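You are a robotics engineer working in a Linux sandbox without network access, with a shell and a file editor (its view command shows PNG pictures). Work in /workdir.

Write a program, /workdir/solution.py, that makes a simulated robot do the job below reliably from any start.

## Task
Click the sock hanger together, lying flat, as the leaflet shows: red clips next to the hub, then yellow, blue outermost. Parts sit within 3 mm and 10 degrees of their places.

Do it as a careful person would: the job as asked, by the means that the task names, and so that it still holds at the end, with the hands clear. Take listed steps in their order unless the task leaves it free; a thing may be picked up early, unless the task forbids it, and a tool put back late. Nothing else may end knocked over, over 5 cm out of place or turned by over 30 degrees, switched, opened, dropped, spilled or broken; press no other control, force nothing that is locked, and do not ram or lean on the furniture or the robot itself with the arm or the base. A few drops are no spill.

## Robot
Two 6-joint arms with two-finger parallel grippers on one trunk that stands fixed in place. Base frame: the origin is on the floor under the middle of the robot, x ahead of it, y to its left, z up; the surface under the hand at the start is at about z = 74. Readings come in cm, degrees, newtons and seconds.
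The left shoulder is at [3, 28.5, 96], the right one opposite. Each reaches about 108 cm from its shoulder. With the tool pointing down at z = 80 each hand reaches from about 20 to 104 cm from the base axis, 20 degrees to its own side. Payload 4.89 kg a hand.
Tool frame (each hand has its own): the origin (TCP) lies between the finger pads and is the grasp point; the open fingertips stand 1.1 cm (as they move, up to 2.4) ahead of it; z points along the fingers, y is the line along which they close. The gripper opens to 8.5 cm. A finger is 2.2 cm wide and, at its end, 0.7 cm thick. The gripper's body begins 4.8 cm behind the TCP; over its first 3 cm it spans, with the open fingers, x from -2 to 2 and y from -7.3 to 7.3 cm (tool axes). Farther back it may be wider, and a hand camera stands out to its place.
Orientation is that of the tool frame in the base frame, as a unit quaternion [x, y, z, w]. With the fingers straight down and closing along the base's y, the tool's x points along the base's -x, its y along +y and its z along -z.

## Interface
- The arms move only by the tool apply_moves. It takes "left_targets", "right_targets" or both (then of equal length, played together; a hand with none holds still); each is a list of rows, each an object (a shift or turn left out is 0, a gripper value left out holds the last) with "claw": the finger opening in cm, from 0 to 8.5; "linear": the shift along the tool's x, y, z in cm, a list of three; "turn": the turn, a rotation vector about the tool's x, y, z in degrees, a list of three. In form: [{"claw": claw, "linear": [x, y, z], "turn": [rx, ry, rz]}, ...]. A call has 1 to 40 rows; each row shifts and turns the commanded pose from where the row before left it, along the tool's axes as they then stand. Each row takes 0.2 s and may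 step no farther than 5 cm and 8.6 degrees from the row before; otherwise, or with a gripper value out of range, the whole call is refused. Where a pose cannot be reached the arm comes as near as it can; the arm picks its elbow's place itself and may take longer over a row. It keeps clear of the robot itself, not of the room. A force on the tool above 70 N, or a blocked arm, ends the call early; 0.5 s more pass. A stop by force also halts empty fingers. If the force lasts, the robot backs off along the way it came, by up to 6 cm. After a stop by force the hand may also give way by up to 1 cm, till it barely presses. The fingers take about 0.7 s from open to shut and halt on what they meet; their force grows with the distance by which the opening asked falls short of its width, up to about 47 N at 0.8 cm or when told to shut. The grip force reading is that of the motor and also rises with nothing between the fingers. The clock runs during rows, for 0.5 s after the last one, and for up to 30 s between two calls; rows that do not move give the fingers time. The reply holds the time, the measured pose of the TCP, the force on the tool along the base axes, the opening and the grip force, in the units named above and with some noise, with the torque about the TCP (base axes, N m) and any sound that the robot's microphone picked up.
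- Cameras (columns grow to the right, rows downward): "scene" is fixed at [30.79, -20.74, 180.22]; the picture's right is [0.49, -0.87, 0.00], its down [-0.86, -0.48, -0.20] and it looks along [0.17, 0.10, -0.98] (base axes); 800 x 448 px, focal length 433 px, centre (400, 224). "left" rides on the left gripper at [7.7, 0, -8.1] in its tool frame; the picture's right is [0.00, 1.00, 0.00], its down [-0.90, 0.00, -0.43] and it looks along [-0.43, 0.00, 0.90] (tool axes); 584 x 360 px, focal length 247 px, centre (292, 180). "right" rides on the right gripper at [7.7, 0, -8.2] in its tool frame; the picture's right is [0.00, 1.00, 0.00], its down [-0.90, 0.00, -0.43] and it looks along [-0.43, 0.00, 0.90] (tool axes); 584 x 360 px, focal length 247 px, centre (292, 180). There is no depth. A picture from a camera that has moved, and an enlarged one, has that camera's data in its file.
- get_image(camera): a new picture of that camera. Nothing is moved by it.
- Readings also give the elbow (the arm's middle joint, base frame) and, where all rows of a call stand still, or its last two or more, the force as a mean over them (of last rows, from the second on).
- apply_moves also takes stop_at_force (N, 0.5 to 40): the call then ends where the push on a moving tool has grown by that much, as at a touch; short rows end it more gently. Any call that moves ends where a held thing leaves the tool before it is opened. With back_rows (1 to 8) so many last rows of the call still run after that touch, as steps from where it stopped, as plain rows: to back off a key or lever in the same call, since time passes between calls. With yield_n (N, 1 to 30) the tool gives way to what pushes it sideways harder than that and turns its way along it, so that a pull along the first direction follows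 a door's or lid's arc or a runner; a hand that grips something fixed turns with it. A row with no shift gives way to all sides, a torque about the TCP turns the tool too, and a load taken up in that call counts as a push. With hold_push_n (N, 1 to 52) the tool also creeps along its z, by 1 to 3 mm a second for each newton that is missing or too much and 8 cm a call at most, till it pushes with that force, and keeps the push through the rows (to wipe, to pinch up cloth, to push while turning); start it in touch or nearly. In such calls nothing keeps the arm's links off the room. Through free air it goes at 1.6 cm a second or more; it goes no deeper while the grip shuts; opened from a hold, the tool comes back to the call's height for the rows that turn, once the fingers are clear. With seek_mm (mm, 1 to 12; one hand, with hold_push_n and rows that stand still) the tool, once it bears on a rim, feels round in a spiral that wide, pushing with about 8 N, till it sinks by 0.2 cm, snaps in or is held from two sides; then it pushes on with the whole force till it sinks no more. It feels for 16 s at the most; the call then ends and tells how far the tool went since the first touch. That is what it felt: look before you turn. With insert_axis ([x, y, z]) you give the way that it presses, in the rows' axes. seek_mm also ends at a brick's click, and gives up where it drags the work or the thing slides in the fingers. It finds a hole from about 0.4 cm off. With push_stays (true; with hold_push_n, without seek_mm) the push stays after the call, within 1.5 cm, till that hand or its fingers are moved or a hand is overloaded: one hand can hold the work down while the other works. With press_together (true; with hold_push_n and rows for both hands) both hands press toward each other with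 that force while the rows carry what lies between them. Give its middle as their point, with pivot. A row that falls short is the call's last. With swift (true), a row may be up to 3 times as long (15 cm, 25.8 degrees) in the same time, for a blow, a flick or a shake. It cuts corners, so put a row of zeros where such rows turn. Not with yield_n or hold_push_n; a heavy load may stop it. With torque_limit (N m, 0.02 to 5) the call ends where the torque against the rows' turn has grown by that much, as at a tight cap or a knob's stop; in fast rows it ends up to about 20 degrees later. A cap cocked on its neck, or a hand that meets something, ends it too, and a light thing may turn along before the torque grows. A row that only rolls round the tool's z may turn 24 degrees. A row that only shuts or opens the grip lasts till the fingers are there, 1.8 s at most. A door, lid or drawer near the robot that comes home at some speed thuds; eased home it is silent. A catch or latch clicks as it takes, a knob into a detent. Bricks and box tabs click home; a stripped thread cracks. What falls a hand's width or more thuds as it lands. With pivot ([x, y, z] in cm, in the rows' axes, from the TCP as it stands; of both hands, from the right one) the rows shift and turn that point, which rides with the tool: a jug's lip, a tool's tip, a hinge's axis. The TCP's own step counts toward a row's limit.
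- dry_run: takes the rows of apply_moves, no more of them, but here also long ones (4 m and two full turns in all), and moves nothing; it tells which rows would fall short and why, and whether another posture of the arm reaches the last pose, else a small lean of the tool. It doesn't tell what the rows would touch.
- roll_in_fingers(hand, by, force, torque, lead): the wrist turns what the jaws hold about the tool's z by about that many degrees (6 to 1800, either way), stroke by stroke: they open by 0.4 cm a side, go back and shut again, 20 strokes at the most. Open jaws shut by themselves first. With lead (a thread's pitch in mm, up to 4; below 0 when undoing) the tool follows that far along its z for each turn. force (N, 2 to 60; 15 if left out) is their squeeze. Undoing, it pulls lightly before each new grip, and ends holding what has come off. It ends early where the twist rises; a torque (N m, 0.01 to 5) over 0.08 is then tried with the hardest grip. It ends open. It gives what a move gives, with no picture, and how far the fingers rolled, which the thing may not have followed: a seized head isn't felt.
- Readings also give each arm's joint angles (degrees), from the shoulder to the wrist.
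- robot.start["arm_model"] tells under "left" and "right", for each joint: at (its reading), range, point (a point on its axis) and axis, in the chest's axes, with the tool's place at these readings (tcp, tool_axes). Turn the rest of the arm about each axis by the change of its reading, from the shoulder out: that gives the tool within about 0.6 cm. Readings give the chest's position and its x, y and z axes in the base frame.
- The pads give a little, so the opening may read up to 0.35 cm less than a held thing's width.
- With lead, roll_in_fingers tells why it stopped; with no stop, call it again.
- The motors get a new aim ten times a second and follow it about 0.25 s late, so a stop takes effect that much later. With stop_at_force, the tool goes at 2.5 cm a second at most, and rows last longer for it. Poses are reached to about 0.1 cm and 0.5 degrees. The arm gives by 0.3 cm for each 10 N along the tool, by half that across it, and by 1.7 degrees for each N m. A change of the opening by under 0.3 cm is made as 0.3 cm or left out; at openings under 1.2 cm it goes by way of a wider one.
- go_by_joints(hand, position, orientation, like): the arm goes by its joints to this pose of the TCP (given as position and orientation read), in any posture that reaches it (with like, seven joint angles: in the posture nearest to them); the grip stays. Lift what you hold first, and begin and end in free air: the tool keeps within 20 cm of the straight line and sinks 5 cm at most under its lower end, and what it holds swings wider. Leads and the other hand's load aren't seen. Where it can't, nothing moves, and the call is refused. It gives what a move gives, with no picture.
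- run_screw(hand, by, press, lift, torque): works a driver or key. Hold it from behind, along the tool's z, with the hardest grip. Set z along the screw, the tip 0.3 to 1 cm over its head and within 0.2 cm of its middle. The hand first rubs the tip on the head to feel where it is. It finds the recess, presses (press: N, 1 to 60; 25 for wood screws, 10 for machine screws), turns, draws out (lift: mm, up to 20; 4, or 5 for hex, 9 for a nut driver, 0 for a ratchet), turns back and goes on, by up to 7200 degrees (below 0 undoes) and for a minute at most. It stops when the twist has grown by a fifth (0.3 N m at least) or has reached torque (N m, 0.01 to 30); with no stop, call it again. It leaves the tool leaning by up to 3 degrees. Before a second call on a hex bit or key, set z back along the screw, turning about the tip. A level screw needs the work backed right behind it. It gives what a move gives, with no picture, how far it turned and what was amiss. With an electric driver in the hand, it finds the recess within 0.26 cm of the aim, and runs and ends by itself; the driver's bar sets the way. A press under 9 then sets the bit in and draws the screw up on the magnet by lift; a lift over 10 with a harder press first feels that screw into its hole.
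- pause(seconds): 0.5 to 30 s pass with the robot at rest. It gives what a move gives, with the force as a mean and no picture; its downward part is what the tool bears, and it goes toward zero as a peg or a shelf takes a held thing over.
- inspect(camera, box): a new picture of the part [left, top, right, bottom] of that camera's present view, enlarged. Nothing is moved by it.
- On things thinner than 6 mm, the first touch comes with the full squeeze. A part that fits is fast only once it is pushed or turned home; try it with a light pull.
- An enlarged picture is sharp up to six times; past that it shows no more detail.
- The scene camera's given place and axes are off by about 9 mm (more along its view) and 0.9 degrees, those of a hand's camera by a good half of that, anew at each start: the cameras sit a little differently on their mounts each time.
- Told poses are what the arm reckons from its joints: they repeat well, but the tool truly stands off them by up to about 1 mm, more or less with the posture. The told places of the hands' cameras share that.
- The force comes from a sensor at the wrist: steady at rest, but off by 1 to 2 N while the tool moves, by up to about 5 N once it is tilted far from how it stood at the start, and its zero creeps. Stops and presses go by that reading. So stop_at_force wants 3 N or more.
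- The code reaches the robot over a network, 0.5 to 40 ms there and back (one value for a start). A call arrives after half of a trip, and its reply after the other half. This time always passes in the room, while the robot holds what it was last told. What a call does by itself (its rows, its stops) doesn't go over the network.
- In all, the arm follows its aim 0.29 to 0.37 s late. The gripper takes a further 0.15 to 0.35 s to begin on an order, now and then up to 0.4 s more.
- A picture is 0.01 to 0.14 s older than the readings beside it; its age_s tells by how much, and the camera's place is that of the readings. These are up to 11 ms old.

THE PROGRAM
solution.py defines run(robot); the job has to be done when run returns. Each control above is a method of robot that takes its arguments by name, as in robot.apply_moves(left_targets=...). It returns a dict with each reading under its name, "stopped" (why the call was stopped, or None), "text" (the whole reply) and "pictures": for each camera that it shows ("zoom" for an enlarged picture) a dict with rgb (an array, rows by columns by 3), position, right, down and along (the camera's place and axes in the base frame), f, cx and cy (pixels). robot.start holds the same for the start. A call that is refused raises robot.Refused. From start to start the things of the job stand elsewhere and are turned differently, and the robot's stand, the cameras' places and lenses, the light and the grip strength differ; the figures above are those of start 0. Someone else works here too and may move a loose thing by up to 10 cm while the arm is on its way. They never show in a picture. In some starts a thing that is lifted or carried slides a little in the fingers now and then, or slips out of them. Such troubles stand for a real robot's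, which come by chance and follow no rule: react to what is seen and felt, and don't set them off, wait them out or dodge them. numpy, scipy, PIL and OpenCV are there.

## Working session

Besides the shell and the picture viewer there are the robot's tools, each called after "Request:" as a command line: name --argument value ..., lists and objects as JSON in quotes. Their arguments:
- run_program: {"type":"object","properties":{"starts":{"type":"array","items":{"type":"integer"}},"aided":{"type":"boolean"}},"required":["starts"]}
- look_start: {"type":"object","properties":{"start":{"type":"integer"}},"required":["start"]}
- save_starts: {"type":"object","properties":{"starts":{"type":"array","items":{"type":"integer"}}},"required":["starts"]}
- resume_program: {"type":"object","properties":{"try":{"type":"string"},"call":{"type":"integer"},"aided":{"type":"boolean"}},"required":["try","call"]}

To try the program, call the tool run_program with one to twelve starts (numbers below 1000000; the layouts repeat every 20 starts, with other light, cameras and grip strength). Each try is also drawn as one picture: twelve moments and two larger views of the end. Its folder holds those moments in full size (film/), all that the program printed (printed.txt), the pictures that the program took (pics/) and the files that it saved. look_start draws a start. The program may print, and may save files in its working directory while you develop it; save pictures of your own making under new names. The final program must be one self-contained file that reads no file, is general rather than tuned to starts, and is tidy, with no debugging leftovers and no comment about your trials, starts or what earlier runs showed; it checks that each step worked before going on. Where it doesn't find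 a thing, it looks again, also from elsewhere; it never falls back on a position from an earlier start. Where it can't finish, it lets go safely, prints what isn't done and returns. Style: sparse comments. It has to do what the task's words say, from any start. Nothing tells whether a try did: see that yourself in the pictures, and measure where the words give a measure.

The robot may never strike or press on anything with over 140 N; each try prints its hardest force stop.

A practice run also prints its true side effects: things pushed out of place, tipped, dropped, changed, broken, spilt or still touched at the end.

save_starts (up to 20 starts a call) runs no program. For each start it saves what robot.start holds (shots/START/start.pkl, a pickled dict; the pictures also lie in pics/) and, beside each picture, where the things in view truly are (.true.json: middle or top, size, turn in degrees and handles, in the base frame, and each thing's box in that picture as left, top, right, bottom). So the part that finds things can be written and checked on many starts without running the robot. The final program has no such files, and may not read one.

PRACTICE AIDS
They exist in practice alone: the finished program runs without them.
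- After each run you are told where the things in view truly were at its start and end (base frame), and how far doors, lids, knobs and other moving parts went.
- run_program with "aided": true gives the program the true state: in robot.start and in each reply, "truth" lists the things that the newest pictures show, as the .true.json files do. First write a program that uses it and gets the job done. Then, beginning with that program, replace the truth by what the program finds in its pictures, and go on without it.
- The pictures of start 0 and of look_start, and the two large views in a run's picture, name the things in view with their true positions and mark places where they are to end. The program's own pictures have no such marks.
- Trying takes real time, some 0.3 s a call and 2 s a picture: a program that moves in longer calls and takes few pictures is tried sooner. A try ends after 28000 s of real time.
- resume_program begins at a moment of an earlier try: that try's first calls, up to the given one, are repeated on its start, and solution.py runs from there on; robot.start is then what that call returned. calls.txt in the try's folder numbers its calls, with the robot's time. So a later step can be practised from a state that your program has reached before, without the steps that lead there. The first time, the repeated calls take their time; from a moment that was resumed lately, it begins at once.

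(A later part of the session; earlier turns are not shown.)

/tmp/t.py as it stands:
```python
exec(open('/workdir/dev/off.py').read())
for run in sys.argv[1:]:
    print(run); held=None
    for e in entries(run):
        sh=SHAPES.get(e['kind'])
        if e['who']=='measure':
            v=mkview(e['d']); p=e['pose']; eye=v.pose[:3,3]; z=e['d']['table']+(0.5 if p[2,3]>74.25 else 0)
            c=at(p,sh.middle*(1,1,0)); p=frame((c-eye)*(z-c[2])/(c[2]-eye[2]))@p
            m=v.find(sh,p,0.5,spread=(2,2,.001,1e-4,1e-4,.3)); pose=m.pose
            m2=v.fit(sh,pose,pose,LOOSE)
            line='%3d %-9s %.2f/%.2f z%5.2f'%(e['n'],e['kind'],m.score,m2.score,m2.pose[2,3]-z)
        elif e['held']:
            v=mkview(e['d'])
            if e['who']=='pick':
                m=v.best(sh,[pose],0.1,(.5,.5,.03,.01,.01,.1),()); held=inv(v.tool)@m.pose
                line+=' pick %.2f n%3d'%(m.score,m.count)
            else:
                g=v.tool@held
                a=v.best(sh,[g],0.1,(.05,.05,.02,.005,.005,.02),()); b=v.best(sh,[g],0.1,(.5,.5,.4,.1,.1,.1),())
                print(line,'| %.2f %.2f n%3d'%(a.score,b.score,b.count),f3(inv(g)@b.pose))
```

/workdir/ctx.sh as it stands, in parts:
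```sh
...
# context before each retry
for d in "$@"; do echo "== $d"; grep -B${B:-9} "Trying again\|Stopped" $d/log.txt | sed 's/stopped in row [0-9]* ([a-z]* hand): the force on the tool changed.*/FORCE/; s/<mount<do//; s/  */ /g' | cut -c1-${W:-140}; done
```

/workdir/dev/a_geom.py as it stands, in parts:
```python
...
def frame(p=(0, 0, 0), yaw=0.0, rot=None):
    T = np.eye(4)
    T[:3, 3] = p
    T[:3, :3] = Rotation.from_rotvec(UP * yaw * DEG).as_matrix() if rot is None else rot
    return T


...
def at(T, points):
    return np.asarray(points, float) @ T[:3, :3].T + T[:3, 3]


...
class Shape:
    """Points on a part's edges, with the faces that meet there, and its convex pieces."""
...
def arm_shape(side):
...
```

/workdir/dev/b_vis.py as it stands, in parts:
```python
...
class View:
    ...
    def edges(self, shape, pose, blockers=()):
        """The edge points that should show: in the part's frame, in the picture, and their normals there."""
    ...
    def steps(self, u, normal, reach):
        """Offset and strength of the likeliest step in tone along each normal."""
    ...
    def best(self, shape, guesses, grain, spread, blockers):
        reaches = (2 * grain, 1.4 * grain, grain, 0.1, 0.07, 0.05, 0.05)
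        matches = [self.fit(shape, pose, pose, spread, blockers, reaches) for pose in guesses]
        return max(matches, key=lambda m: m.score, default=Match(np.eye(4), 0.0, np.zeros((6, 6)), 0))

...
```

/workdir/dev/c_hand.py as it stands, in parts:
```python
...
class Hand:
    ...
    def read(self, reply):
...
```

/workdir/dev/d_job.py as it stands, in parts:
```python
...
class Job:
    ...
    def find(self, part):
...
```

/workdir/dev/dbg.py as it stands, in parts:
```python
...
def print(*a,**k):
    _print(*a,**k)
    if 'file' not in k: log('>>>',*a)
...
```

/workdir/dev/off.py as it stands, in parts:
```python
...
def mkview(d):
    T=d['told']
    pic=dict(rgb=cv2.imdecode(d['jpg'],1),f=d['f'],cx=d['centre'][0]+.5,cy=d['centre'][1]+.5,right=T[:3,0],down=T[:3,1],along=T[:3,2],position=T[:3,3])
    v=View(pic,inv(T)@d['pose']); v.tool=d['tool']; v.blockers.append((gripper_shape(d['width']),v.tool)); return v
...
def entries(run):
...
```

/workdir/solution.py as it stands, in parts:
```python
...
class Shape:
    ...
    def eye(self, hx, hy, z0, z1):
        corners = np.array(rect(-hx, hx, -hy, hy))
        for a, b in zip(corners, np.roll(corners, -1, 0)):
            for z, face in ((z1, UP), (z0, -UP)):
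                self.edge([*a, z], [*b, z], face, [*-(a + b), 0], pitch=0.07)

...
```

```bash
cd /workdir/runs; grep -v "^    t.*press" 011_start18/log.txt | sed 's/stopped in row [0-9]* ([a-z]* hand): the force on the tool changed.*/FORCE/; s/<mount<do//; s/  */ /g' | cut -c1-150 | grep -v "^ t" | sed -n 12,110p
```

```text
 ov012 recognise clip score 0.92 n 302 moved [0.04 -0.16 0.37 | 0.3 0.7 -1.2] at [ 56.17 -34.04 74.67] yaw -91.2 tilt 0.7
 ov013 recognise clip score 0.93 n 287 moved [0.01 0.05 0.41 | -0.0 0.7 -1.2] at [ 43.12 -33.76 74.71] yaw -91.2 tilt 0.7
survey lost []
 ov014 calibrate hub score 0.85 n 297 moved [-0.32 -0.10 0.38 | 0.4 -0.5 -0.0] at [51.8 0.52 74.38] yaw -86.6 tilt 0.7
 ov015 calibrate hub score 0.87 n 291 moved [-0.24 0.52 0.35 | -0.3 -0.3 -0.0] at [52.42 0.48 74.35] yaw -86.6 tilt 0.5
 ov016 calibrate hub score 0.86 n 285 moved [0.20 -0.47 0.37 | 0.6 0.1 0.0] at [ 5.145e+01 -2.000e-02 7.437e+01] yaw -86.6 tilt 0.6
 ov017 calibrate hub score 0.90 n 299 moved [-0.36 -0.11 0.39 | 0.5 -0.5 -0.0] at [51.78 0.56 74.39] yaw -86.6 tilt 0.7
 residual 0.7
calibrated left [-0.65 0.17 0.49 | 0.4 0.5 0.1] table 73.98
 ov018 measure hub score 0.89 n 299 moved [0.00 0.02 0.01 | 0.1 0.0 0.1] at [5.204e+01 5.000e-02 7.399e+01] yaw -86.4 tilt 0.1
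 ov019 pick held hub score 0.93 n 153 moved [-0.06 -0.03 0.01 | 0.5 -0.1 -0.0]
 ov020 measure hub score 0.89 n 299 moved [0.05 -0.00 -0.01 | 0.1 0.0 -0.1] at [48.09 -2.01 73.97] yaw -85.0 tilt 0.1
 ov021 calibrate hub score 0.88 n 297 moved [-0.27 -0.28 0.27 | 0.2 0.2 0.2] at [47.78 -1.76 74.25] yaw -84.8 tilt 0.3
 ov022 calibrate hub score 0.84 n 292 moved [-0.17 0.10 0.28 | 0.3 0.1 0.2] at [48.17 -1.83 74.25] yaw -84.8 tilt 0.3
 ov023 calibrate hub score 0.90 n 290 moved [0.07 -0.49 0.28 | -0.3 -0.0 0.2] at [47.6 -2.12 74.25] yaw -84.8 tilt 0.3
 ov024 calibrate hub score 0.87 n 301 moved [-0.27 -0.26 0.28 | 0.2 0.3 0.2] at [47.8 -1.77 74.26] yaw -84.8 tilt 0.3
 residual 0.5
calibrated right [-0.24 0.01 0.35 | 0.0 -0.2 -0.0] table 73.95
 ov025 measure right arm score 0.91 n 211 moved [-0.09 -0.36 0.05 | -2.4 1.4 0.5] at [41.43 29.97 74.4 ] yaw 5.3 tilt 0.7
 ov026 pick held right arm score 1.00 n 105 moved [-0.06 0.01 0.10 | -0.4 -0.4 0.0]
 ov027 thread held right arm score 0.99 n 105 moved [0.07 0.02 -0.08 | 0.5 -1.1 0.1]
 ov028 thread hub score 0.85 n 299 moved [-0.08 0.14 0.01 | 0.0 0.0 -0.1] at [48.07 -1.98 73.95] yaw -85.0 tilt 0.0
 THREAD True above seat [0.04 0.02 0.11 | 0.0 -1.6 -0.2]
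 ov029 check right arm score 0.96 n 164 moved [-0.10 0.01 -0.07 | 0.1 -0.8 -0.2] at [48.26 -3.97 73.9 ] yaw -85.2 tilt 0.8
 ov030 check hub score 0.79 n 193 moved [-0.16 -0.01 0.00 | -0.0 0.0 0.1] at [48.05 -1.82 73.98] yaw -84.9 tilt 0.1
 CHECK right arm [0.06 0.01 -0.07 | 0.1 -0.8 -0.3]
MOUNTED right arm real 156
 ov031 measure left arm score 0.92 n 272 moved [-0.46 -0.29 0.17 | -1.3 1.5 0.3] at [60.54 37.7 74.49] yaw 12.1 tilt 0.6
 ov032 pick held left arm score 0.93 n 74 moved [-0.02 0.07 -0.04 | -0.6 0.3 0.5]
 ov033 thread held left arm score 0.87 n 69 moved [0.16 0.04 1.24 | 1.4 -19.5 0.5]
 ov034 thread hub score 0.91 n 188 moved [0.02 0.01 -0.01 | -0.0 0.0 -0.0] at [48.06 -1.85 73.97] yaw -84.9 tilt 0.0
 ov035 thread held left arm score 0.88 n 67 moved [-0.21 -0.06 -0.69 | 0.2 -1.8 -0.9]
 ov036 thread hub score 0.91 n 180 moved [-0.05 0.02 0.02 | 0.0 0.0 0.1] at [48.08 -1.79 73.99] yaw -84.9 tilt 0.0
 THREAD False above seat [4.78 -4.60 2.49 | -0.2 -1.5 -0.8]
>>> Trying again: the left arm needs another grip
 ov037 measure right arm score 0.96 n 173 moved [0.15 -0.09 -0.04 | 0.0 0.0 -0.1] at [48.19 -4.04 73.93] yaw -85.0 tilt 0.0
 ov038 pick held right arm score 0.97 n 105 moved [0.02 -0.06 -0.02 | 0.1 -0.8 -0.1]
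 ov039 measure right arm score 0.93 n 202 moved [0.13 0.04 -0.02 | -0.0 -0.0 0.1] at [47.74 -5.96 73.93] yaw -99.5 tilt 0.0
 ov040 measure left arm score 0.93 n 216 moved [-0.10 -0.14 -0.28 | -0.6 0.4 0.0] at [39.38 -5.9 73.83] yaw -84.5 tilt 0.7
 ov041 pick held left arm score 1.00 n 105 moved [0.02 -0.05 0.11 | -0.3 0.2 -0.4]
 ov042 thread held left arm score 1.00 n 105 moved [-0.05 0.00 -0.09 | 0.4 -0.5 -0.1]
 ov043 thread hub score 0.87 n 247 moved [-0.03 -0.03 0.01 | 0.1 -0.0 0.1] at [48.07 -3.86 73.96] yaw -99.4 tilt 0.1
 THREAD True above seat [0.01 0.03 0.09 | 0.1 -0.1 0.0]
 ov044 check left arm score 0.98 n 175 moved [0.02 -0.09 -0.06 | -0.5 0.2 0.4] at [48.32 -1.8 73.89] yaw -99.0 tilt 0.5
 ov045 check hub score 0.84 n 153 moved [0.06 -0.06 -0.00 | -0.0 -0.1 0.7] at [48. -3.91 73.95] yaw -98.7 tilt 0.1
 CHECK left arm [-0.04 0.00 -0.06 | -0.5 0.2 -0.3]
MOUNTED left arm real 278
 ov046 measure hook score 0.98 n 178 moved [0.19 -0.13 -0.14 | 0.5 -0.7 0.3] at [50.93 24.74 74.45] yaw -84.7 tilt 0.9
 ov047 pick held hook score 0.96 n 76 moved [-0.09 -0.03 0.06 | -0.1 -0.1 -0.2]
 ov048 thread held hook score 0.91 n 45 moved [0.00 0.54 0.53 | 29.7 1.0 -0.3]
 ov049 thread hub score 0.85 n 133 moved [-0.16 0.11 0.04 | 0.1 -0.1 -0.5] at [48.13 -3.77 73.98] yaw -99.2 tilt 0.1
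 THREAD False above seat [2.25 2.94 3.71 | 29.8 1.3 0.4]
>>> Trying again: the hook needs another grip
 ov050 measure right arm score 0.95 n 189 moved [0.14 -0.07 -0.05 | 0.0 0.0 0.1] at [47.7 -5.97 73.93] yaw -99.1 tilt 0.0
 ov051 pick held right arm score 0.94 n 105 moved [0.06 0.05 0.00 | 0.4 -0.9 0.0]
 ov052 measure right arm score 0.95 n 214 moved [0.05 0.04 -0.02 | -0.0 -0.0 0.2] at [44.8 -3.79 73.93] yaw -75.0 tilt 0.0
 ov053 measure hook score 0.97 n 199 moved [0.10 -0.43 -0.71 | 0.7 0.2 0.9] at [54.09 -6.1 73.86] yaw -98.1 tilt 0.8
 ov054 pick held hook score 0.98 n 96 moved [0.05 -0.11 0.13 | 0.0 -0.7 -0.7]
 ov055 thread held hook score 0.96 n 94 moved [-0.01 0.14 -0.09 | 3.3 0.4 0.2]
 ov056 thread hub score 0.88 n 130 moved [-0.00 -0.03 -0.01 | -0.0 -0.0 -0.0] at [44.23 -1.76 73.94] yaw -75.1 tilt 0.0
 ov057 thread held hook score 0.93 n 99 moved [0.04 0.02 -0.02 | 1.0 -1.2 -1.0]
 ov058 thread hub score 0.87 n 131 moved [-0.04 -0.04 -0.01 | -0.0 -0.0 0.0] at [44.18 -1.74 73.93] yaw -75.0 tilt 0.0
 ov059 thread held hook score 0.94 n 94 moved [-0.02 0.00 0.00 | -0.0 0.2 0.6]
 ov060 thread hub score 0.84 n 132 moved [0.01 0.01 -0.00 | -0.0 -0.0 0.0] at [44.19 -1.74 73.94] yaw -75.0 tilt 0.0
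 THREAD False above seat [0.02 0.12 0.41 | 0.7 -0.2 0.2]
>>> Trying again: the hook needs another grip
 ov061 measure right arm score 0.88 n 279 moved [-0.02 0.02 -0.00 | 0.1 0.0 0.2] at [44.75 -3.75 73.95] yaw -74.8 tilt 0.1
 ov062 pick held right arm score 0.85 n 82 moved [0.04 0.00 0.03 | -0.3 -0.8 -0.4]
 ov063 measure right arm score 0.90 n 270 moved [-0.04 -0.10 -0.00 | 0.1 -0.0 0.3] at [41.52 -5.69 73.94] yaw -104.4 tilt 0.1
 ov064 measure hook score 0.91 n 211 moved [-0.06 -0.16 -0.65 | 0.5 -0.2 1.0] at [51.38 -1.53 73.9 ] yaw -74.3 tilt 0.6
 ov065 pick held hook score 0.95 n 97 moved [0.07 -0.08 0.11 | 0.2 0.4 0.8]
 ov066 thread held hook score 0.90 n 60 moved [0.01 0.56 0.50 | 29.9 -0.0 -0.3]
 ov067 thread hub score 0.88 n 130 moved [0.01 -0.01 0.02 | 0.0 0.0 -0.0] at [42.03 -3.67 73.97] yaw -104.4 tilt 0.0
 THREAD False above seat [2.32 3.08 3.71 | 30.0 0.4 -0.1]
>>> Trying again: the hook needs another grip
 ov068 measure right arm score 0.90 n 233 moved [-0.02 0.03 0.01 | 0.0 0.0 -0.1] at [41.54 -5.69 73.95] yaw -104.5 tilt 0.0
 ov069 pick held right arm score 0.95 n 64 moved [0.11 0.09 -0.34 | 1.2 -2.6 -0.7]
 ov070 measure right arm score 0.80 n 233 moved [-0.07 -0.25 0.00 | -0.0 0.1 1.5] at [39.9 -2.79 73.95] yaw -83.7 tilt 0.1
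 ov071 measure hook score 0.96 n 200 moved [0.09 -0.27 -0.64 | 0.7 0.0 0.1] at [48.32 -6.04 73.88] yaw -104.7 tilt 0.7
 ov072 pick held hook score 0.95 n 96 moved [-0.04 -0.07 0.12 | 0.1 1.0 0.7]
 ov073 thread held hook score 0.94 n 101 moved [0.07 0.15 -0.11 | 2.6 -1.4 -1.9]
 ov074 thread hub score 0.89 n 130 moved [0.04 -0.05 0.01 | 0.1 -0.0 0.1] at [39.63 -0.75 73.96] yaw -83.6 tilt 0.1
 THREAD True above seat [-0.03 0.01 0.12 | 2.4 -0.3 0.2]
 ov075 check hook score 0.99 n 148 moved [-0.08 0.08 -0.05 | 0.9 -0.2 1.3] at [42.08 -0.39 73.9 ] yaw -82.3 tilt 0.9
 ov076 check hub score 0.92 n 72 moved [-0.06 0.02 0.01 | 0.0 0.0 0.4] at [39.64 -0.69 73.96] yaw -83.2 tilt 0.1
 CHECK hook [-0.00 0.06 -0.05 | 0.9 -0.2 0.9]
MOUNTED hook real 509
 ov077 measure cover score 0.99 n 163 moved [0.06 -0.20 -0.44 | -0.0 -0.2 -3.0] at [41.94 24.01 74.54] yaw -7.0 tilt 0.2
 ov078 pick held cover score 0.95 n 92 moved [0.11 -0.02 -0.03 | -0.2 -0.1 0.0]
 ov079 thread held cover score 0.91 n 92 moved [0.00 -0.01 -0.00 | -0.3 -0.1 -0.0]
 ov080 thread hub score 0.94 n 122 moved [-0.12 0.13 0.01 | 0.0 -0.1 -0.2] at [39.76 -0.55 73.96] yaw -83.4 tilt 0.1
 THREAD True above seat [-0.00 0.01 0.23 | -0.4 -0.3 -0.1]
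 ov081 check cover score 0.78 n 155 moved [0.04 0.03 0.10 | 0.1 -0.2 3.0] at [39.8 -0.58 75.48] yaw -80.4 tilt 0.3
 ov082 check hub score 0.75 n 63 moved [0.04 0.04 0.00 | 0.0 -0.0 0.5] at [39.8 -0.59 73.98] yaw -82.9 tilt 0.0
 CHECK cover [-0.01 -0.00 0.10 | 0.1 -0.2 2.5]
MOUNTED cover real 552
 ov083 measure clip score 0.95 n 225 moved [0.43 0.05 -0.19 | -1.0 0.5 -0.1] at [ 56.31 -29.25 74.53] yaw -91.3 tilt 1.1
 ov084 pick held clip score 0.91 n 122 moved [0.06 -0.00 -0.02 | -0.1 0.4 -0.2]
 ov085 thread held clip score 0.90 n 120 moved [-0.00 0.05 -0.04 | 2.3 0.1 0.1]
```

```bash
cd /workdir/runs; python3 - <<'E'
import cv2,numpy as np
ims=[cv2.imread(f'011_start{k}/map.png') for k in (3,5,8,16,17,18)]
cv2.imwrite('/tmp/s.png',np.vstack([np.hstack(ims[:2]),np.hstack(ims[2:4]),np.hstack(ims[4:])]))
E
```

```text
(no output)
```

View /tmp/s.png

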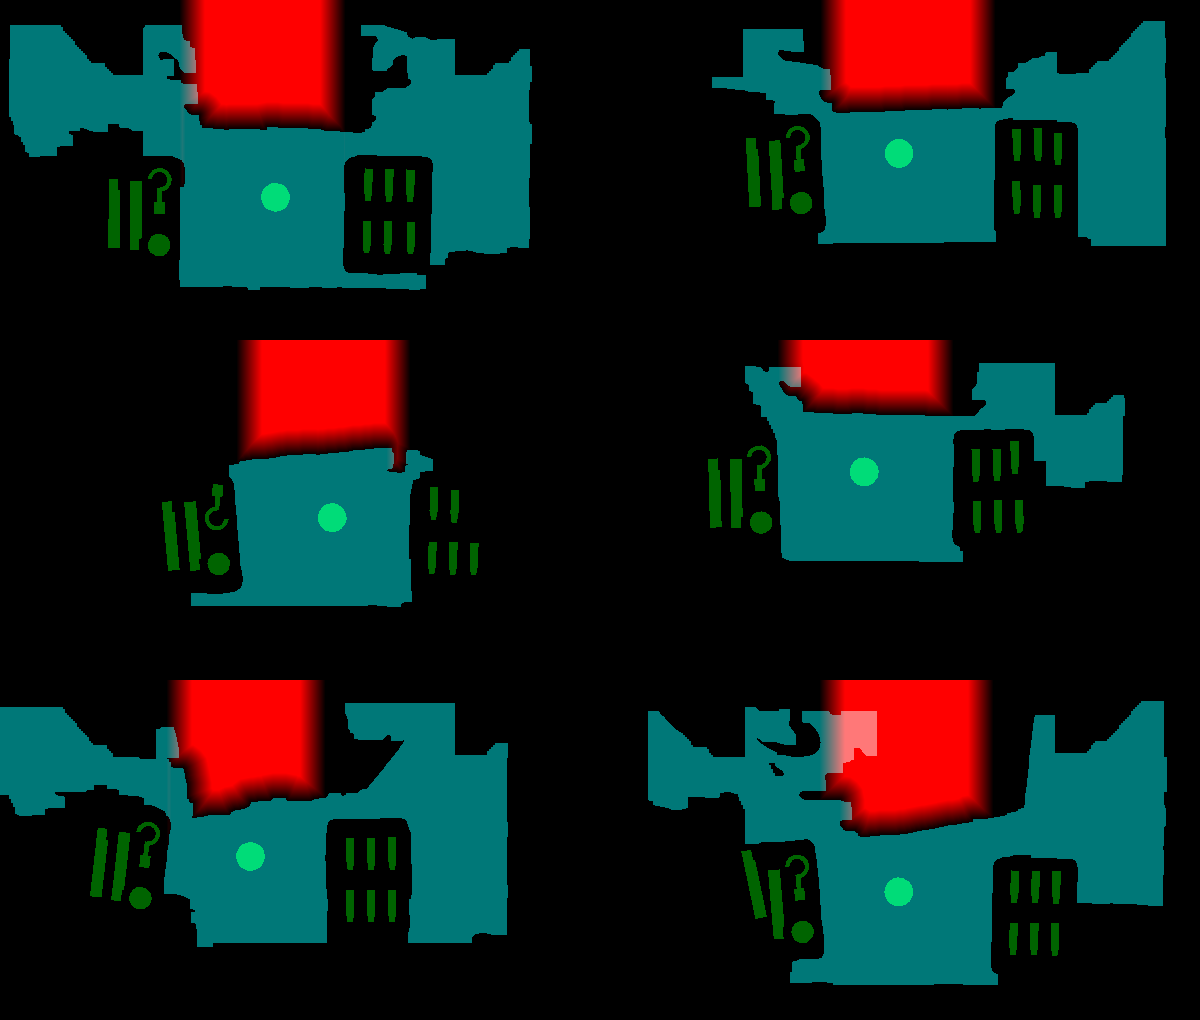

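```bash
cd /workdir/runs; grep -h "recognise .* arm" 0{08,09,10,11}*/log.txt | awk '{print $3,$4,$6,$8}' | sort -k3 -n | tr '\n' ';'; echo; grep -h -o "heard[^']*" 0{10,11}*/log.txt | sort | uniq -c; grep -h "recognise" 011_start8/log.txt | cut -c1-150; grep -h "survey lost" 0*/log.txt; cd ..; python3 /tmp/t.py 011_start3 011_start18 2>&1 | head -60
```

```text
right arm 0.63 369;right arm 0.65 328;right arm 0.77 387;right arm 0.80 375;left arm 0.85 379;left arm 0.87 373;left arm 0.87 375;left arm 0.87 381;left arm 0.88 365;left arm 0.89 272;right arm 0.89 379;right arm 0.90 291;left arm 0.91 290;left arm 0.91 294;right arm 0.92 292;right arm 0.93 292;left arm 0.94 341;right arm 0.94 333;
     70 heard: snap
  ov001 recognise hub score 0.91 n 299 moved [0.47 -0.41 -0.38 | 0.3 0.7 -94.9] at [60.47 -8.16 73.92] yaw -94.9 tilt 0.7
  ov002 recognise right arm score 0.90 n 291 moved [-0.16 -0.19 0.15 | -0.3 -0.7 0.5] at [48.55 26.2  74.45] yaw 5.2 tilt 0.8
  ov003 recognise left arm score 0.87 n 373 moved [-0.10 -0.01 0.16 | 1.2 -0.6 0.4] at [63.16 33.08 74.46] yaw 5.1 tilt 1.3
  ov004 recognise hook score 0.99 n 245 moved [0.37 0.24 0.33 | 0.2 -0.8 3.5] at [67.47 20.48 74.63] yaw 88.2 tilt 0.9
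  ov005 recognise cover score 0.96 n 167 moved [-0.36 -0.05 0.61 | 0.1 -1.0 176.0] at [48.89 20.2  74.91] yaw 176.0 tilt 0.7
  ov006 recognise clip score 0.93 n 302 moved [-1.35 -6.44 -0.45 | 0.0 0.5 179.1] at [ 67.11 -33.6   73.85] yaw -90.9 tilt 0.3
  ov007 recognise clip score 0.93 n 302 moved [-1.20 -6.95 -0.45 | -0.0 -0.4 -170.9] at [ 67.11 -33.61  73.85] yaw -90.9 tilt 0.3
  ov008 recognise clip score 0.92 n 302 moved [0.22 0.11 -0.10 | -0.7 -0.6 -1.8] at [ 53.19 -43.72  74.2 ] yaw -91.8 tilt 0.9
  ov009 recognise clip score 0.93 n 302 moved [0.03 0.14 -0.07 | -0.9 -0.1 -1.8] at [ 53.47 -33.28  74.23] yaw -91.8 tilt 0.9
  ov010 recognise clip score 0.92 n 302 moved [0.26 0.02 -0.14 | -0.8 -0.2 -1.8] at [ 53.35 -38.51  74.16] yaw -91.8 tilt 0.8
  ov011 recognise clip score 0.74 n 302 moved [-0.39 -6.42 -0.30 | 0.1 -1.1 178.2] at [ 66.35 -38.89  74.  ] yaw -91.8 tilt 0.7
  ov034 recognise left arm score 0.85 n 379 moved [-0.26 -0.28 0.21 | -0.5 -0.2 -1.3] at [64.04 25.97 74.43] yaw -1.3 tilt 0.5
  ov037 recognise left arm score 0.89 n 272 moved [-0.20 -0.15 0.22 | -0.8 0.2 -0.2] at [64.33 25.27 74.45] yaw -4.8 tilt 0.8
  ov069 recognise clip score 0.91 n 302 moved [-0.01 -0.01 0.19 | 0.2 -0.0 -2.0] at [ 66.57 -44.49  74.48] yaw -92.0 tilt 0.2
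survey lost []
survey lost []
survey lost []
survey lost []
survey lost []
survey lost []
survey lost []
011_start3
 23 right arm 0.95/0.96 z-0.06 pick 0.89 n179 | 0.68 1.00 n135 [-0.01 -0.00 -0.03 | -0.2  4.5 -0.1]
 29 left arm  0.95/0.95 z-0.02 pick 0.99 n175 | 0.99 0.99 n172 [ 0.03 -0.00 -0.03 | -0.0 -0.1  0.1]
 35 hook      0.97/0.97 z-0.07 pick 0.84 n182 | 0.98 0.92 n158 [-0.01  0.08 -0.10 |  0.8  0.4 -0.0]
 35 hook      0.97/0.97 z-0.07 pick 0.84 n182 | 0.94 0.93 n161 [ 0.00  0.08 -0.10 |  0.7 -0.1 -0.1]
 35 hook      0.97/0.97 z-0.07 pick 0.84 n182 | 0.90 0.94 n161 [ 0.00  0.09 -0.10 |  1.5 -0.3 -0.1]
 46 hook      0.94/0.96 z-0.05 pick 0.91 n185 | 0.95 0.94 n158 [-0.00  0.08 -0.08 |  0.8  0.3  0.1]
 52 cover     0.81/0.81 z 0.04 pick 0.90 n133 | 0.83 0.86 n133 [ 0.00 -0.02  0.03 |  0.0 -0.1 -0.0]
 58 clip      0.84/0.87 z 0.10 pick 0.95 n169 | 0.93 0.93 n163 [ 0.01  0.00 -0.01 |  0.5  0.2 -0.2]
 64 clip      0.91/0.92 z 0.06 pick 0.96 n169 | 0.94 0.93 n161 [-0.01  0.03 -0.03 |  0.7  0.3  0.1]
 70 clip      0.81/0.85 z 0.12 pick 0.90 n169 | 0.94 0.94 n161 [-0.00 -0.04  0.04 | -0.4  0.3 -0.0]
 76 clip      0.80/0.88 z 0.14 pick 0.96 n167 | 0.90 0.93 n162 [ 0.01 -0.07  0.07 | -0.2 -0.4 -0.1]
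 82 clip      0.92/0.92 z 0.06 pick 0.96 n169 | 0.91 0.91 n162 [ 0.01  0.01 -0.01 |  0.3 -0.3 -0.1]
 88 clip      0.88/0.92 z 0.09 pick 0.93 n169 | 0.91 0.89 n161 [-0.01 -0.02  0.04 |  1.0  0.2  0.2]
011_start18
 25 right arm 0.94/0.94 z-0.07 pick 0.97 n176 | 0.95 0.96 n132 [ 0.06  0.02 -0.08 |  0.5 -0.8  0.1]
 31 left arm  0.94/0.92 z 0.02 pick 0.97 n174 | 0.57 0.98 n171 [ 0.10  0.02  0.07 |  0.4 -6.4  0.3]
 31 left arm  0.94/0.92 z 0.02 pick 0.97 n174 | 0.31 0.50 n179 [ 0.18  0.04 -0.37 |  1.6 -0.4  0.3]
 40 left arm  0.94/0.94 z-0.10 pick 0.97 n177 | 0.96 1.00 n132 [-0.06 -0.01 -0.09 | -0.2 -0.0 -0.0]
 46 hook      0.93/0.98 z-0.04 pick 0.90 n160 | 0.92 0.87 n144 [-0.00  0.09 -0.11 |  1.0  0.1 -0.0]
 53 hook      0.91/0.97 z-0.12 pick 0.89 n182 | 0.82 0.92 n157 [-0.01  0.11 -0.13 |  1.0  0.2  0.2]
 53 hook      0.91/0.97 z-0.12 pick 0.89 n182 | 0.77 0.88 n159 [-0.02  0.14 -0.16 |  2.0  1.0  0.2]
 53 hook      0.91/0.97 z-0.12 pick 0.89 n182 | 0.77 0.87 n159 [-0.01  0.14 -0.15 |  1.9  0.4  0.1]
 64 hook      0.88/0.93 z-0.10 pick 0.88 n185 | 0.84 0.88 n157 [ 0.00  0.11 -0.13 |  1.0 -0.3  0.1]
 71 hook      0.91/0.95 z-0.09 pick 0.93 n183 | 0.82 0.89 n157 [-0.01  0.12 -0.13 |  1.1  0.9  0.2]
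 77 cover     0.99/0.99 z 0.06 pick 0.93 n136 | 0.85 0.86 n136 [ 0.00 -0.02  0.04 | -0.1 -0.1 -0.0]
 83 clip      0.94/0.94 z 0.08 pick 0.94 n170 | 0.78 0.94 n163 [-0.01  0.03  0.02 |  2.8  0.5  0.2]
 89 clip      0.93/0.94 z 0.11 pick 0.94 n169 | 0.94 0.93 n167 [ 0.01 -0.01  0.01 |  0.4 -0.1 -0.1]
 95 clip      0.91/0.93 z 0.12 pick 0.94 n169 | 0.93 0.95 n165 [ 0.00 -0.06  0.07 |  0.2 -0.1  0.0]
101 clip      0.94/0.92 z 0.12 pick 0.91 n170 | 0.38 0.97 n161 [-0.01  0.08 -0.04 |  8.9  0.2  0.3]
111 clip      0.93/0.94 z 0.06 pick 0.91 n169 | 0.90 0.90 n165 [ 0.01 -0.02  0.03 |  0.5 -0.1 -0.1]
117 clip      0.96/0.96 z 0.05 pick 0.97 n169 | 0.81 0.97 n163 [ 0.02 -0.01  0.06 |  2.5 -0.5 -0.3]grep: 008*/log.txt: No such file or directory
grep: 009*/log.txt: No such file or directory
```

```bash
cd /workdir && cat > dev/refine.py <<'E'
# per-edge residual analysis of the part models
exec(open('/workdir/dev/off.py').read())
kind=sys.argv[1]; runs=sys.argv[2:]
# rebuild with ids
ids=[]; names=[]
_e,_r=Shape.edge,Shape.ring
def e(self,a,b,*x,**k):
    n=len(self.rows); _e(self,a,b,*x,**k); ids.extend([len(names)]*(len(self.rows)-n)); names.append('edge %s-%s'%(np.round(a,2),np.round(b,2)))
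def r(self,c,rad,*x,**k):
    n=len(self.rows); _r(self,c,rad,*x,**k); ids.extend([len(names)]*(len(self.rows)-n)); names.append('ring %s r%.2f'%(np.round(c,2),rad))
Shape.edge,Shape.ring=e,r
sh={'hook':hook_shape,'clip':clip_shape,'cover':cover_shape,'hub':hub_shape,'left arm':lambda:arm_shape(-1),'right arm':lambda:arm_shape(1)}[kind]()
ids=np.array(ids)
obs=[]
for run in runs:
    pose=None
    for en in entries(run):
        if en['kind']!=kind: continue
        v=mkview(en['d'])
        if en['who']=='measure' and en['score']>0.8:
            p=en['pose']; eye=v.pose[:3,3]; z=en['d']['table']+(0.5 if p[2,3]>74.25 else 0)
            c=at(p,sh.middle*(1,1,0)); p=frame((c-eye)*(z-c[2])/(c[2]-eye[2]))@p
            m=v.find(sh,p,0.5,spread=(2,2,.001,1e-4,1e-4,.3)); pose=m.pose; tag='M'
        elif en['who']=='pick' and pose is not None:
            m=v.best(sh,[pose],0.1,(.5,.5,.001,1e-4,1e-4,.1),()); tag='P'
        else: continue
        if m.score<0.75: continue
        pts,u,n=v.edges(sh,m.pose)
        q=at(inv(v.pose)@m.pose,pts); k=v.f/q[:,2]
        off,st=v.steps(u,n,0.12*np.median(k))
        idx=norm(pts[:,None]-sh.point[None],axis=2).argmin(1)
        pull=(np.c_[n,-(n*q[:,:2]).sum(1)/q[:,2]])@(inv(v.pose)@m.pose)[:3,:3]
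        side='+' if at(inv(m.pose),v.pose[:3,3])[1 if 'arm' not in kind else 0]>0 else '-'
        for i,o,s,g,kk in zip(idx,off,st,pull,k):
            sg=np.sign(g@(sh.n1[i]+sh.n2[i]))
            obs.append((ids[i],tag+side,sg*o/kk,s,*(sg*g)))
import collections
G=collections.defaultdict(list)
for o in obs: G[o[0],o[1]].append(o[2:])
for key in sorted(G):
    a=np.array(G[key])
    if len(a)<12: continue
    ok=a[:,1]>0
    if ok.sum()<4: print('%-52s %s n%4d none'%(names[key[0]],key[1],len(a))); continue
    print('%-52s %s n%4d seen %.2f str %3.0f off %6.3f iqr %.3f dir %s'%(names[key[0]],key[1],len(a),ok.mean(),np.median(a[ok,1]),np.median(a[ok,0]),np.subtract(*np.percentile(a[ok,0],[75,25])),np.round(a[:,2:].mean(0),1)))
E
R="010_start0 011_start3 011_start5 011_start8 011_start16 011_start17 011_start18"; python3 dev/refine.py hook $R | sed 's/  */ /g'; python3 dev/refine.py cover $R | sed 's/  */ /g'
```

```text
edge [-1.15 -1.15 1.4 ]-[ 1.15 -1.15 1.4 ] M+ n 14 seen 1.00 str 46 off 0.001 iqr 0.003 dir [ 0. -0.9 0.5]
edge [-1.15 -1.15 1.4 ]-[ 1.15 -1.15 1.4 ] P+ n 14 seen 1.00 str 32 off -0.003 iqr 0.004 dir [-0. -0.8 0.7]
edge [-1.15 -1.15 0.49]-[ 1.15 -1.15 0.49] M- n 98 seen 1.00 str 17 off -0.002 iqr 0.021 dir [-0. -0.9 -0.3]
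edge [-1.15 -1.15 0.49]-[ 1.15 -1.15 0.49] P- n 140 seen 1.00 str 16 off 0.005 iqr 0.008 dir [ 0. -0.9 -0.5]
edge [-1.15 -1.15 0.49]-[-1.15 -1.15 1.4 ] M- n 48 seen 1.00 str 38 off -0.008 iqr 0.009 dir [-1. -0.2 0. ]
edge [-1.15 -1.15 0.49]-[-1.15 -1.15 1.4 ] P- n 50 seen 1.00 str 24 off 0.009 iqr 0.005 dir [-1. -0.2 -0. ]
edge [ 1.15 -1.15 1.4 ]-[1.15 1.6 1.4 ] M+ n 17 seen 1.00 str 41 off 0.001 iqr 0.012 dir [1. 0. 0.]
edge [ 1.15 -1.15 1.4 ]-[1.15 1.6 1.4 ] M- n 170 seen 1.00 str 51 off -0.001 iqr 0.006 dir [1. 0. 0.1]
edge [ 1.15 -1.15 1.4 ]-[1.15 1.6 1.4 ] P- n 44 seen 1.00 str 35 off -0.001 iqr 0.042 dir [1. 0. 0.1]
edge [ 1.15 -1.15 0.49]-[ 1.15 -1.15 1.4 ] M- n 49 seen 1.00 str 30 off -0.002 iqr 0.005 dir [ 1. -0.2 0. ]
edge [ 1.15 -1.15 0.49]-[ 1.15 -1.15 1.4 ] P- n 50 seen 1.00 str 29 off 0.001 iqr 0.007 dir [ 1. -0.2 0. ]
edge [1.15 1.6 1.4 ]-[-1.15 1.6 1.4 ] M- n 140 seen 1.00 str 37 off -0.006 iqr 0.010 dir [0. 0.9 0.5]
edge [1.15 1.6 1.4 ]-[-1.15 1.6 1.4 ] P- n 140 seen 1.00 str 25 off -0.002 iqr 0.021 dir [0. 0.8 0.7]
edge [-1.15 1.6 1.4 ]-[-1.15 -1.15 1.4 ] M+ n 17 seen 1.00 str 46 off 0.004 iqr 0.008 dir [-1. -0. 0.1]
edge [-1.15 1.6 1.4 ]-[-1.15 -1.15 1.4 ] M- n 170 seen 1.00 str 48 off 0.005 iqr 0.007 dir [-1. -0. 0.1]
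edge [-1.15 1.6 1.4 ]-[-1.15 -1.15 1.4 ] P- n 30 seen 1.00 str 22 off 0.003 iqr 0.006 dir [-1. -0. 0.1]
edge [-0.65 -0.5 1.4 ]-[ 0.65 -0.5 1.4 ] M+ n 19 seen 1.00 str 52 off 0.011 iqr 0.003 dir [ 0. 0.9 -0.5]
edge [-0.65 -0.5 1.4 ]-[ 0.65 -0.5 1.4 ] M- n 190 seen 1.00 str 63 off -0.003 iqr 0.007 dir [0. 0.9 0.4]
edge [-0.65 -0.5 1.4 ]-[ 0.65 -0.5 1.4 ] P+ n 19 seen 1.00 str 42 off -0.001 iqr 0.001 dir [ 0. 0.8 -0.7]
edge [-0.65 -0.5 1.4 ]-[ 0.65 -0.5 1.4 ] P- n 190 seen 1.00 str 39 off -0.001 iqr 0.002 dir [0. 0.8 0.6]
edge [-0.65 -0.5 0.49]-[ 0.65 -0.5 0.49] M+ n 19 seen 0.74 str 4 off -0.021 iqr 0.014 dir [-0. 0.9 -0.5]
edge [-0.65 -0.5 0.49]-[ 0.65 -0.5 0.49] P+ n 19 none
edge [ 0.65 -0.5 1.4 ]-[0.65 0.5 1.4 ] M+ n 14 seen 1.00 str 61 off 0.008 iqr 0.007 dir [-1. -0. -0.]
edge [ 0.65 -0.5 1.4 ]-[0.65 0.5 1.4 ] M- n 140 seen 1.00 str 53 off 0.006 iqr 0.009 dir [-1. -0. -0.]
edge [ 0.65 -0.5 1.4 ]-[0.65 0.5 1.4 ] P+ n 14 seen 1.00 str 12 off 0.035 iqr 0.049 dir [-1. 0. -0.1]
edge [ 0.65 -0.5 1.4 ]-[0.65 0.5 1.4 ] P- n 140 seen 1.00 str 11 off 0.012 iqr 0.036 dir [-1. -0. -0.1]
edge [0.65 0.5 1.4 ]-[-0.65 0.5 1.4 ] M+ n 19 seen 1.00 str 39 off 0.016 iqr 0.005 dir [ 0. -0.9 0.4]
edge [0.65 0.5 1.4 ]-[-0.65 0.5 1.4 ] M- n 190 seen 1.00 str 57 off 0.007 iqr 0.007 dir [-0. -0.9 -0.4]
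edge [0.65 0.5 1.4 ]-[-0.65 0.5 1.4 ] P+ n 19 seen 1.00 str 15 off -0.001 iqr 0.001 dir [-0. -0.8 0.6]
edge [0.65 0.5 1.4 ]-[-0.65 0.5 1.4 ] P- n 190 seen 1.00 str 9 off -0.006 iqr 0.004 dir [-0. -0.8 -0.6]
edge [0.65 0.5 0.49]-[-0.65 0.5 0.49] M- n 190 seen 0.99 str 8 off -0.000 iqr 0.007 dir [ 0. -0.9 -0.4]
edge [0.65 0.5 0.49]-[-0.65 0.5 0.49] P- n 190 seen 0.36 str 2 off -0.005 iqr 0.007 dir [-0. -0.8 -0.6]
edge [-0.65 0.5 1.4 ]-[-0.65 -0.5 1.4 ] M+ n 14 seen 1.00 str 51 off 0.017 iqr 0.003 dir [ 1. -0. -0.1]
edge [-0.65 0.5 1.4 ]-[-0.65 -0.5 1.4 ] M- n 140 seen 1.00 str 58 off 0.006 iqr 0.005 dir [ 1. -0. -0.]
edge [-0.65 0.5 1.4 ]-[-0.65 -0.5 1.4 ] P+ n 14 seen 1.00 str 21 off 0.022 iqr 0.022 dir [ 1. 0. -0.1]
edge [-0.65 0.5 1.4 ]-[-0.65 -0.5 1.4 ] P- n 140 seen 1.00 str 13 off -0.000 iqr 0.029 dir [ 1. -0. -0.1]
edge [0.49 1.5 1.14]-[0.49 5.08 1.14] M- n 220 seen 0.89 str 53 off 0.006 iqr 0.014 dir [1. 0. 0.]
edge [0.49 1.5 1.14]-[0.49 5.08 1.14] P+ n 23 seen 0.83 str 33 off 0.003 iqr 0.009 dir [ 1. -0. 0.1]
edge [0.49 1.5 1.14]-[0.49 5.08 1.14] P- n 198 seen 0.91 str 34 off 0.008 iqr 0.011 dir [1. 0. 0.]
edge [0.49 5.08 1.14]-[-0.49 5.08 1.14] M- n 50 seen 1.00 str 47 off 0.017 iqr 0.107 dir [0. 0.8 0.6]
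edge [0.49 5.08 1.14]-[-0.49 5.08 1.14] P- n 50 seen 1.00 str 45 off 0.029 iqr 0.099 dir [0. 0.7 0.9]
edge [-0.49 5.08 1.14]-[-0.49 1.5 1.14] M+ n 23 seen 1.00 str 44 off -0.001 iqr 0.007 dir [-1. 0. 0.1]
edge [-0.49 5.08 1.14]-[-0.49 1.5 1.14] M- n 220 seen 1.00 str 50 off -0.002 iqr 0.005 dir [-1. 0. 0.]
edge [-0.49 5.08 1.14]-[-0.49 1.5 1.14] P+ n 23 seen 1.00 str 36 off 0.010 iqr 0.011 dir [-1. 0. 0.]
edge [-0.49 5.08 1.14]-[-0.49 1.5 1.14] P- n 198 seen 1.00 str 39 off 0.003 iqr 0.005 dir [-1. -0. 0.1]
ring [0. 7.2 0. ] r2.90 M- n 105 seen 1.00 str 21 off -0.023 iqr 0.012 dir [ 0.6 -0.7 -0.4]
ring [0. 7.2 0. ] r2.90 P- n 28 seen 1.00 str 13 off -0.053 iqr 0.012 dir [ 0.3 -0.7 -0.7]
ring [0. 7.2 0. ] r2.00 M- n 260 seen 1.00 str 21 off -0.029 iqr 0.017 dir [-0. -0.6 -0.6]
ring [0. 7.2 1.14] r2.90 M+ n 50 seen 1.00 str 40 off 0.003 iqr 0.006 dir [0.3 0.3 0.2]
ring [0. 7.2 1.14] r2.90 M- n 303 seen 1.00 str 48 off 0.009 iqr 0.017 dir [0.1 0.5 0.6]
ring [0. 7.2 1.14] r2.00 M- n 116 seen 1.00 str 51 off 0.005 iqr 0.011 dir [-0.6 0.6 0.4]
ring [0. 7.2 1.14] r2.00 P- n 31 seen 1.00 str 49 off 0.033 iqr 0.013 dir [-0.2 0.7 0.8]
ring [0. 0. 0.] r2.70 M- n 111 seen 1.00 str 23 off 0.003 iqr 0.004 dir [ 0. -0.8 -0.2]
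ring [0. 0. 0.] r2.70 P- n 113 seen 1.00 str 27 off 0.003 iqr 0.003 dir [ 0. -0.8 -0.3]
ring [0. 0. 0.81] r2.70 M- n 415 seen 1.00 str 36 off 0.009 iqr 0.011 dir [-0. -0.1 0.1]
ring [0. 0. 0.81] r2.70 P- n 208 seen 1.00 str 27 off 0.003 iqr 0.008 dir [ 0.1 -0.4 -0.1]
ring [0. 0. 1.01] r2.50 M- n 415 seen 0.97 str 10 off 0.005 iqr 0.072 dir [-0. -0.1 0.1]
ring [0. 0. 1.01] r2.50 P- n 360 seen 0.96 str 27 off 0.010 iqr 0.018 dir [-0. 0.2 0.3]
```

```bash
cd /workdir && R="010_start0 011_start3 011_start5 011_start8 011_start16 011_start17 011_start18"; python3 dev/refine.py clip $R | sed 's/  */ /g' | awk '{for(i=1;i<=NF;i++) if($i=="off") o=$(i+1); for(i=1;i<=NF;i++) if($i=="seen") s=$(i+1); for(i=1;i<=NF;i++) if($i=="iqr") q=$(i+1); if (o>0.012||o<-0.012||s<0.8||q>0.03) print}'; echo; python3 dev/refine.py "right arm" $R | sed 's/  */ /g' | awk '{for(i=1;i<=NF;i++) if($i=="off") o=$(i+1); for(i=1;i<=NF;i++) if($i=="seen") s=$(i+1); if (o>0.015||o<-0.015||s<0.7) print}' | head -30
```

```text
edge [ 0.9 -1.1 1.16]-[-0.9 -1.1 1.16] M- n 504 seen 0.67 str 7 off -0.042 iqr 0.120 dir [0. 0.9 0.4]
edge [ 0.9 -1.1 1.16]-[-0.9 -1.1 1.16] P- n 490 seen 0.91 str 5 off -0.011 iqr 0.035 dir [-0. 0.8 0.6]
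edge [ 0.9 -1.1 0. ]-[ 0.9 -1.1 1.16] M- n 112 seen 1.00 str 53 off 0.018 iqr 0.015 dir [ 1. -0.1 -0. ]
edge [-0.9 -1.1 0. ]-[-0.9 -1.1 1.16] M- n 80 seen 1.00 str 52 off 0.021 iqr 0.009 dir [-1. -0.1 -0. ]
edge [-0.9 -4.82 1.16]-[-0.54 -7. 1.16] P- n 187 seen 1.00 str 46 off 0.013 iqr 0.005 dir [-1. -0.2 0. ]
edge [ 0.54 -7. 0. ]-[ 0.54 -7. 1.16] M- n 100 seen 1.00 str 26 off 0.022 iqr 0.014 dir [ 1. -0. 0.]

edge [ 2. -1.1 0.49]-[2. 1.1 0.49] M+ n 36 seen 0.56 str 5 off -0.010 iqr 0.043 dir [ 0.9 -0. -0.5]
edge [ 2. -1.1 0.49]-[2. 1.1 0.49] P+ n 18 seen 0.67 str 7 off 0.013 iqr 0.005 dir [ 0.8 -0. -0.7]
edge [-1.2 1.1 0.49]-[-1.2 1.1 1.4] M- n 64 seen 1.00 str 34 off -0.023 iqr 0.011 dir [-0.2 1. 0. ]
edge [ 0.65 -0.5 0.49]-[0.65 0.5 0.49] M- n 182 seen 0.57 str 4 off -0.008 iqr 0.007 dir [-0.9 0. -0.4]
edge [ 0.65 -0.5 0.49]-[0.65 0.5 0.49] P- n 140 seen 0.56 str 3 off -0.006 iqr 0.005 dir [-0.8 -0. -0.5]
edge [-0.65 0.5 0.49]-[-0.65 -0.5 0.49] M+ n 56 seen 0.41 str 13 off 0.174 iqr 0.217 dir [ 0.8 -0. -0.6]
edge [-0.65 0.5 0.49]-[-0.65 -0.5 0.49] P+ n 14 none
edge [15.8 -1.6 0.46]-[15.8 0.3 0.46] M- n 132 seen 1.00 str 37 off 0.018 iqr 0.013 dir [0.7 0. 0.9]
edge [1.9 0.32 1.35]-[15.8 0.32 1.35] M+ n 33 seen 1.00 str 24 off -0.094 iqr 0.016 dir [-0. -1. 0.]
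edge [1.9 0.32 1.35]-[15.8 0.32 1.35] P+ n 13 seen 1.00 str 12 off 0.028 iqr 0.062 dir [-0. -1. 0.]
edge [1.9 0.32 1.35]-[15.8 0.32 1.35] P- n 13 seen 1.00 str 28 off 0.031 iqr 0.005 dir [-0. -1. 0.]
edge [ 4.65 -1.15 1.03]-[ 5.35 -1.15 1.03] M+ n 20 seen 1.00 str 13 off 0.030 iqr 0.052 dir [ 0. -1. 0.1]
edge [ 5.35 -1.15 1.03]-[ 5.35 -0.45 1.03] M+ n 20 seen 0.85 str 16 off -0.127 iqr 0.121 dir [ 1. -0. -0.3]
edge [ 5.35 -0.45 0.46]-[ 5.35 -0.45 1.03] M+ n 16 seen 1.00 str 10 off -0.027 iqr 0.017 dir [-0.2 1. 0. ]
edge [ 4.65 -0.45 1.03]-[ 4.65 -1.15 1.03] M+ n 15 seen 1.00 str 20 off -0.047 iqr 0.047 dir [-1. 0. 0.3]
edge [ 5.25 -1.05 1.19]-[ 5.25 -0.55 1.19] P- n 30 seen 0.57 str 4 off 0.016 iqr 0.006 dir [0.7 0. 0.8]
edge [ 9.15 -1.15 1.03]-[ 9.85 -1.15 1.03] M+ n 20 seen 1.00 str 15 off -0.064 iqr 0.092 dir [ 0. -1. 0.1]
edge [ 9.15 -0.45 1.03]-[ 9.15 -1.15 1.03] M+ n 20 seen 1.00 str 23 off -0.041 iqr 0.108 dir [-1.1 0. 0.1]
edge [13.65 -1.15 1.03]-[14.35 -1.15 1.03] M- n 64 seen 1.00 str 14 off 0.016 iqr 0.030 dir [-0. -1. 0.1]
edge [14.25 -1.05 1.19]-[14.25 -0.55 1.19] M- n 36 seen 0.47 str 3 off 0.006 iqr 0.057 dir [0.7 0. 0.9]
edge [14.25 -0.55 1.19]-[13.75 -0.55 1.19] M- n 38 seen 1.00 str 16 off -0.016 iqr 0.010 dir [ 0. 1. -0.]
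```

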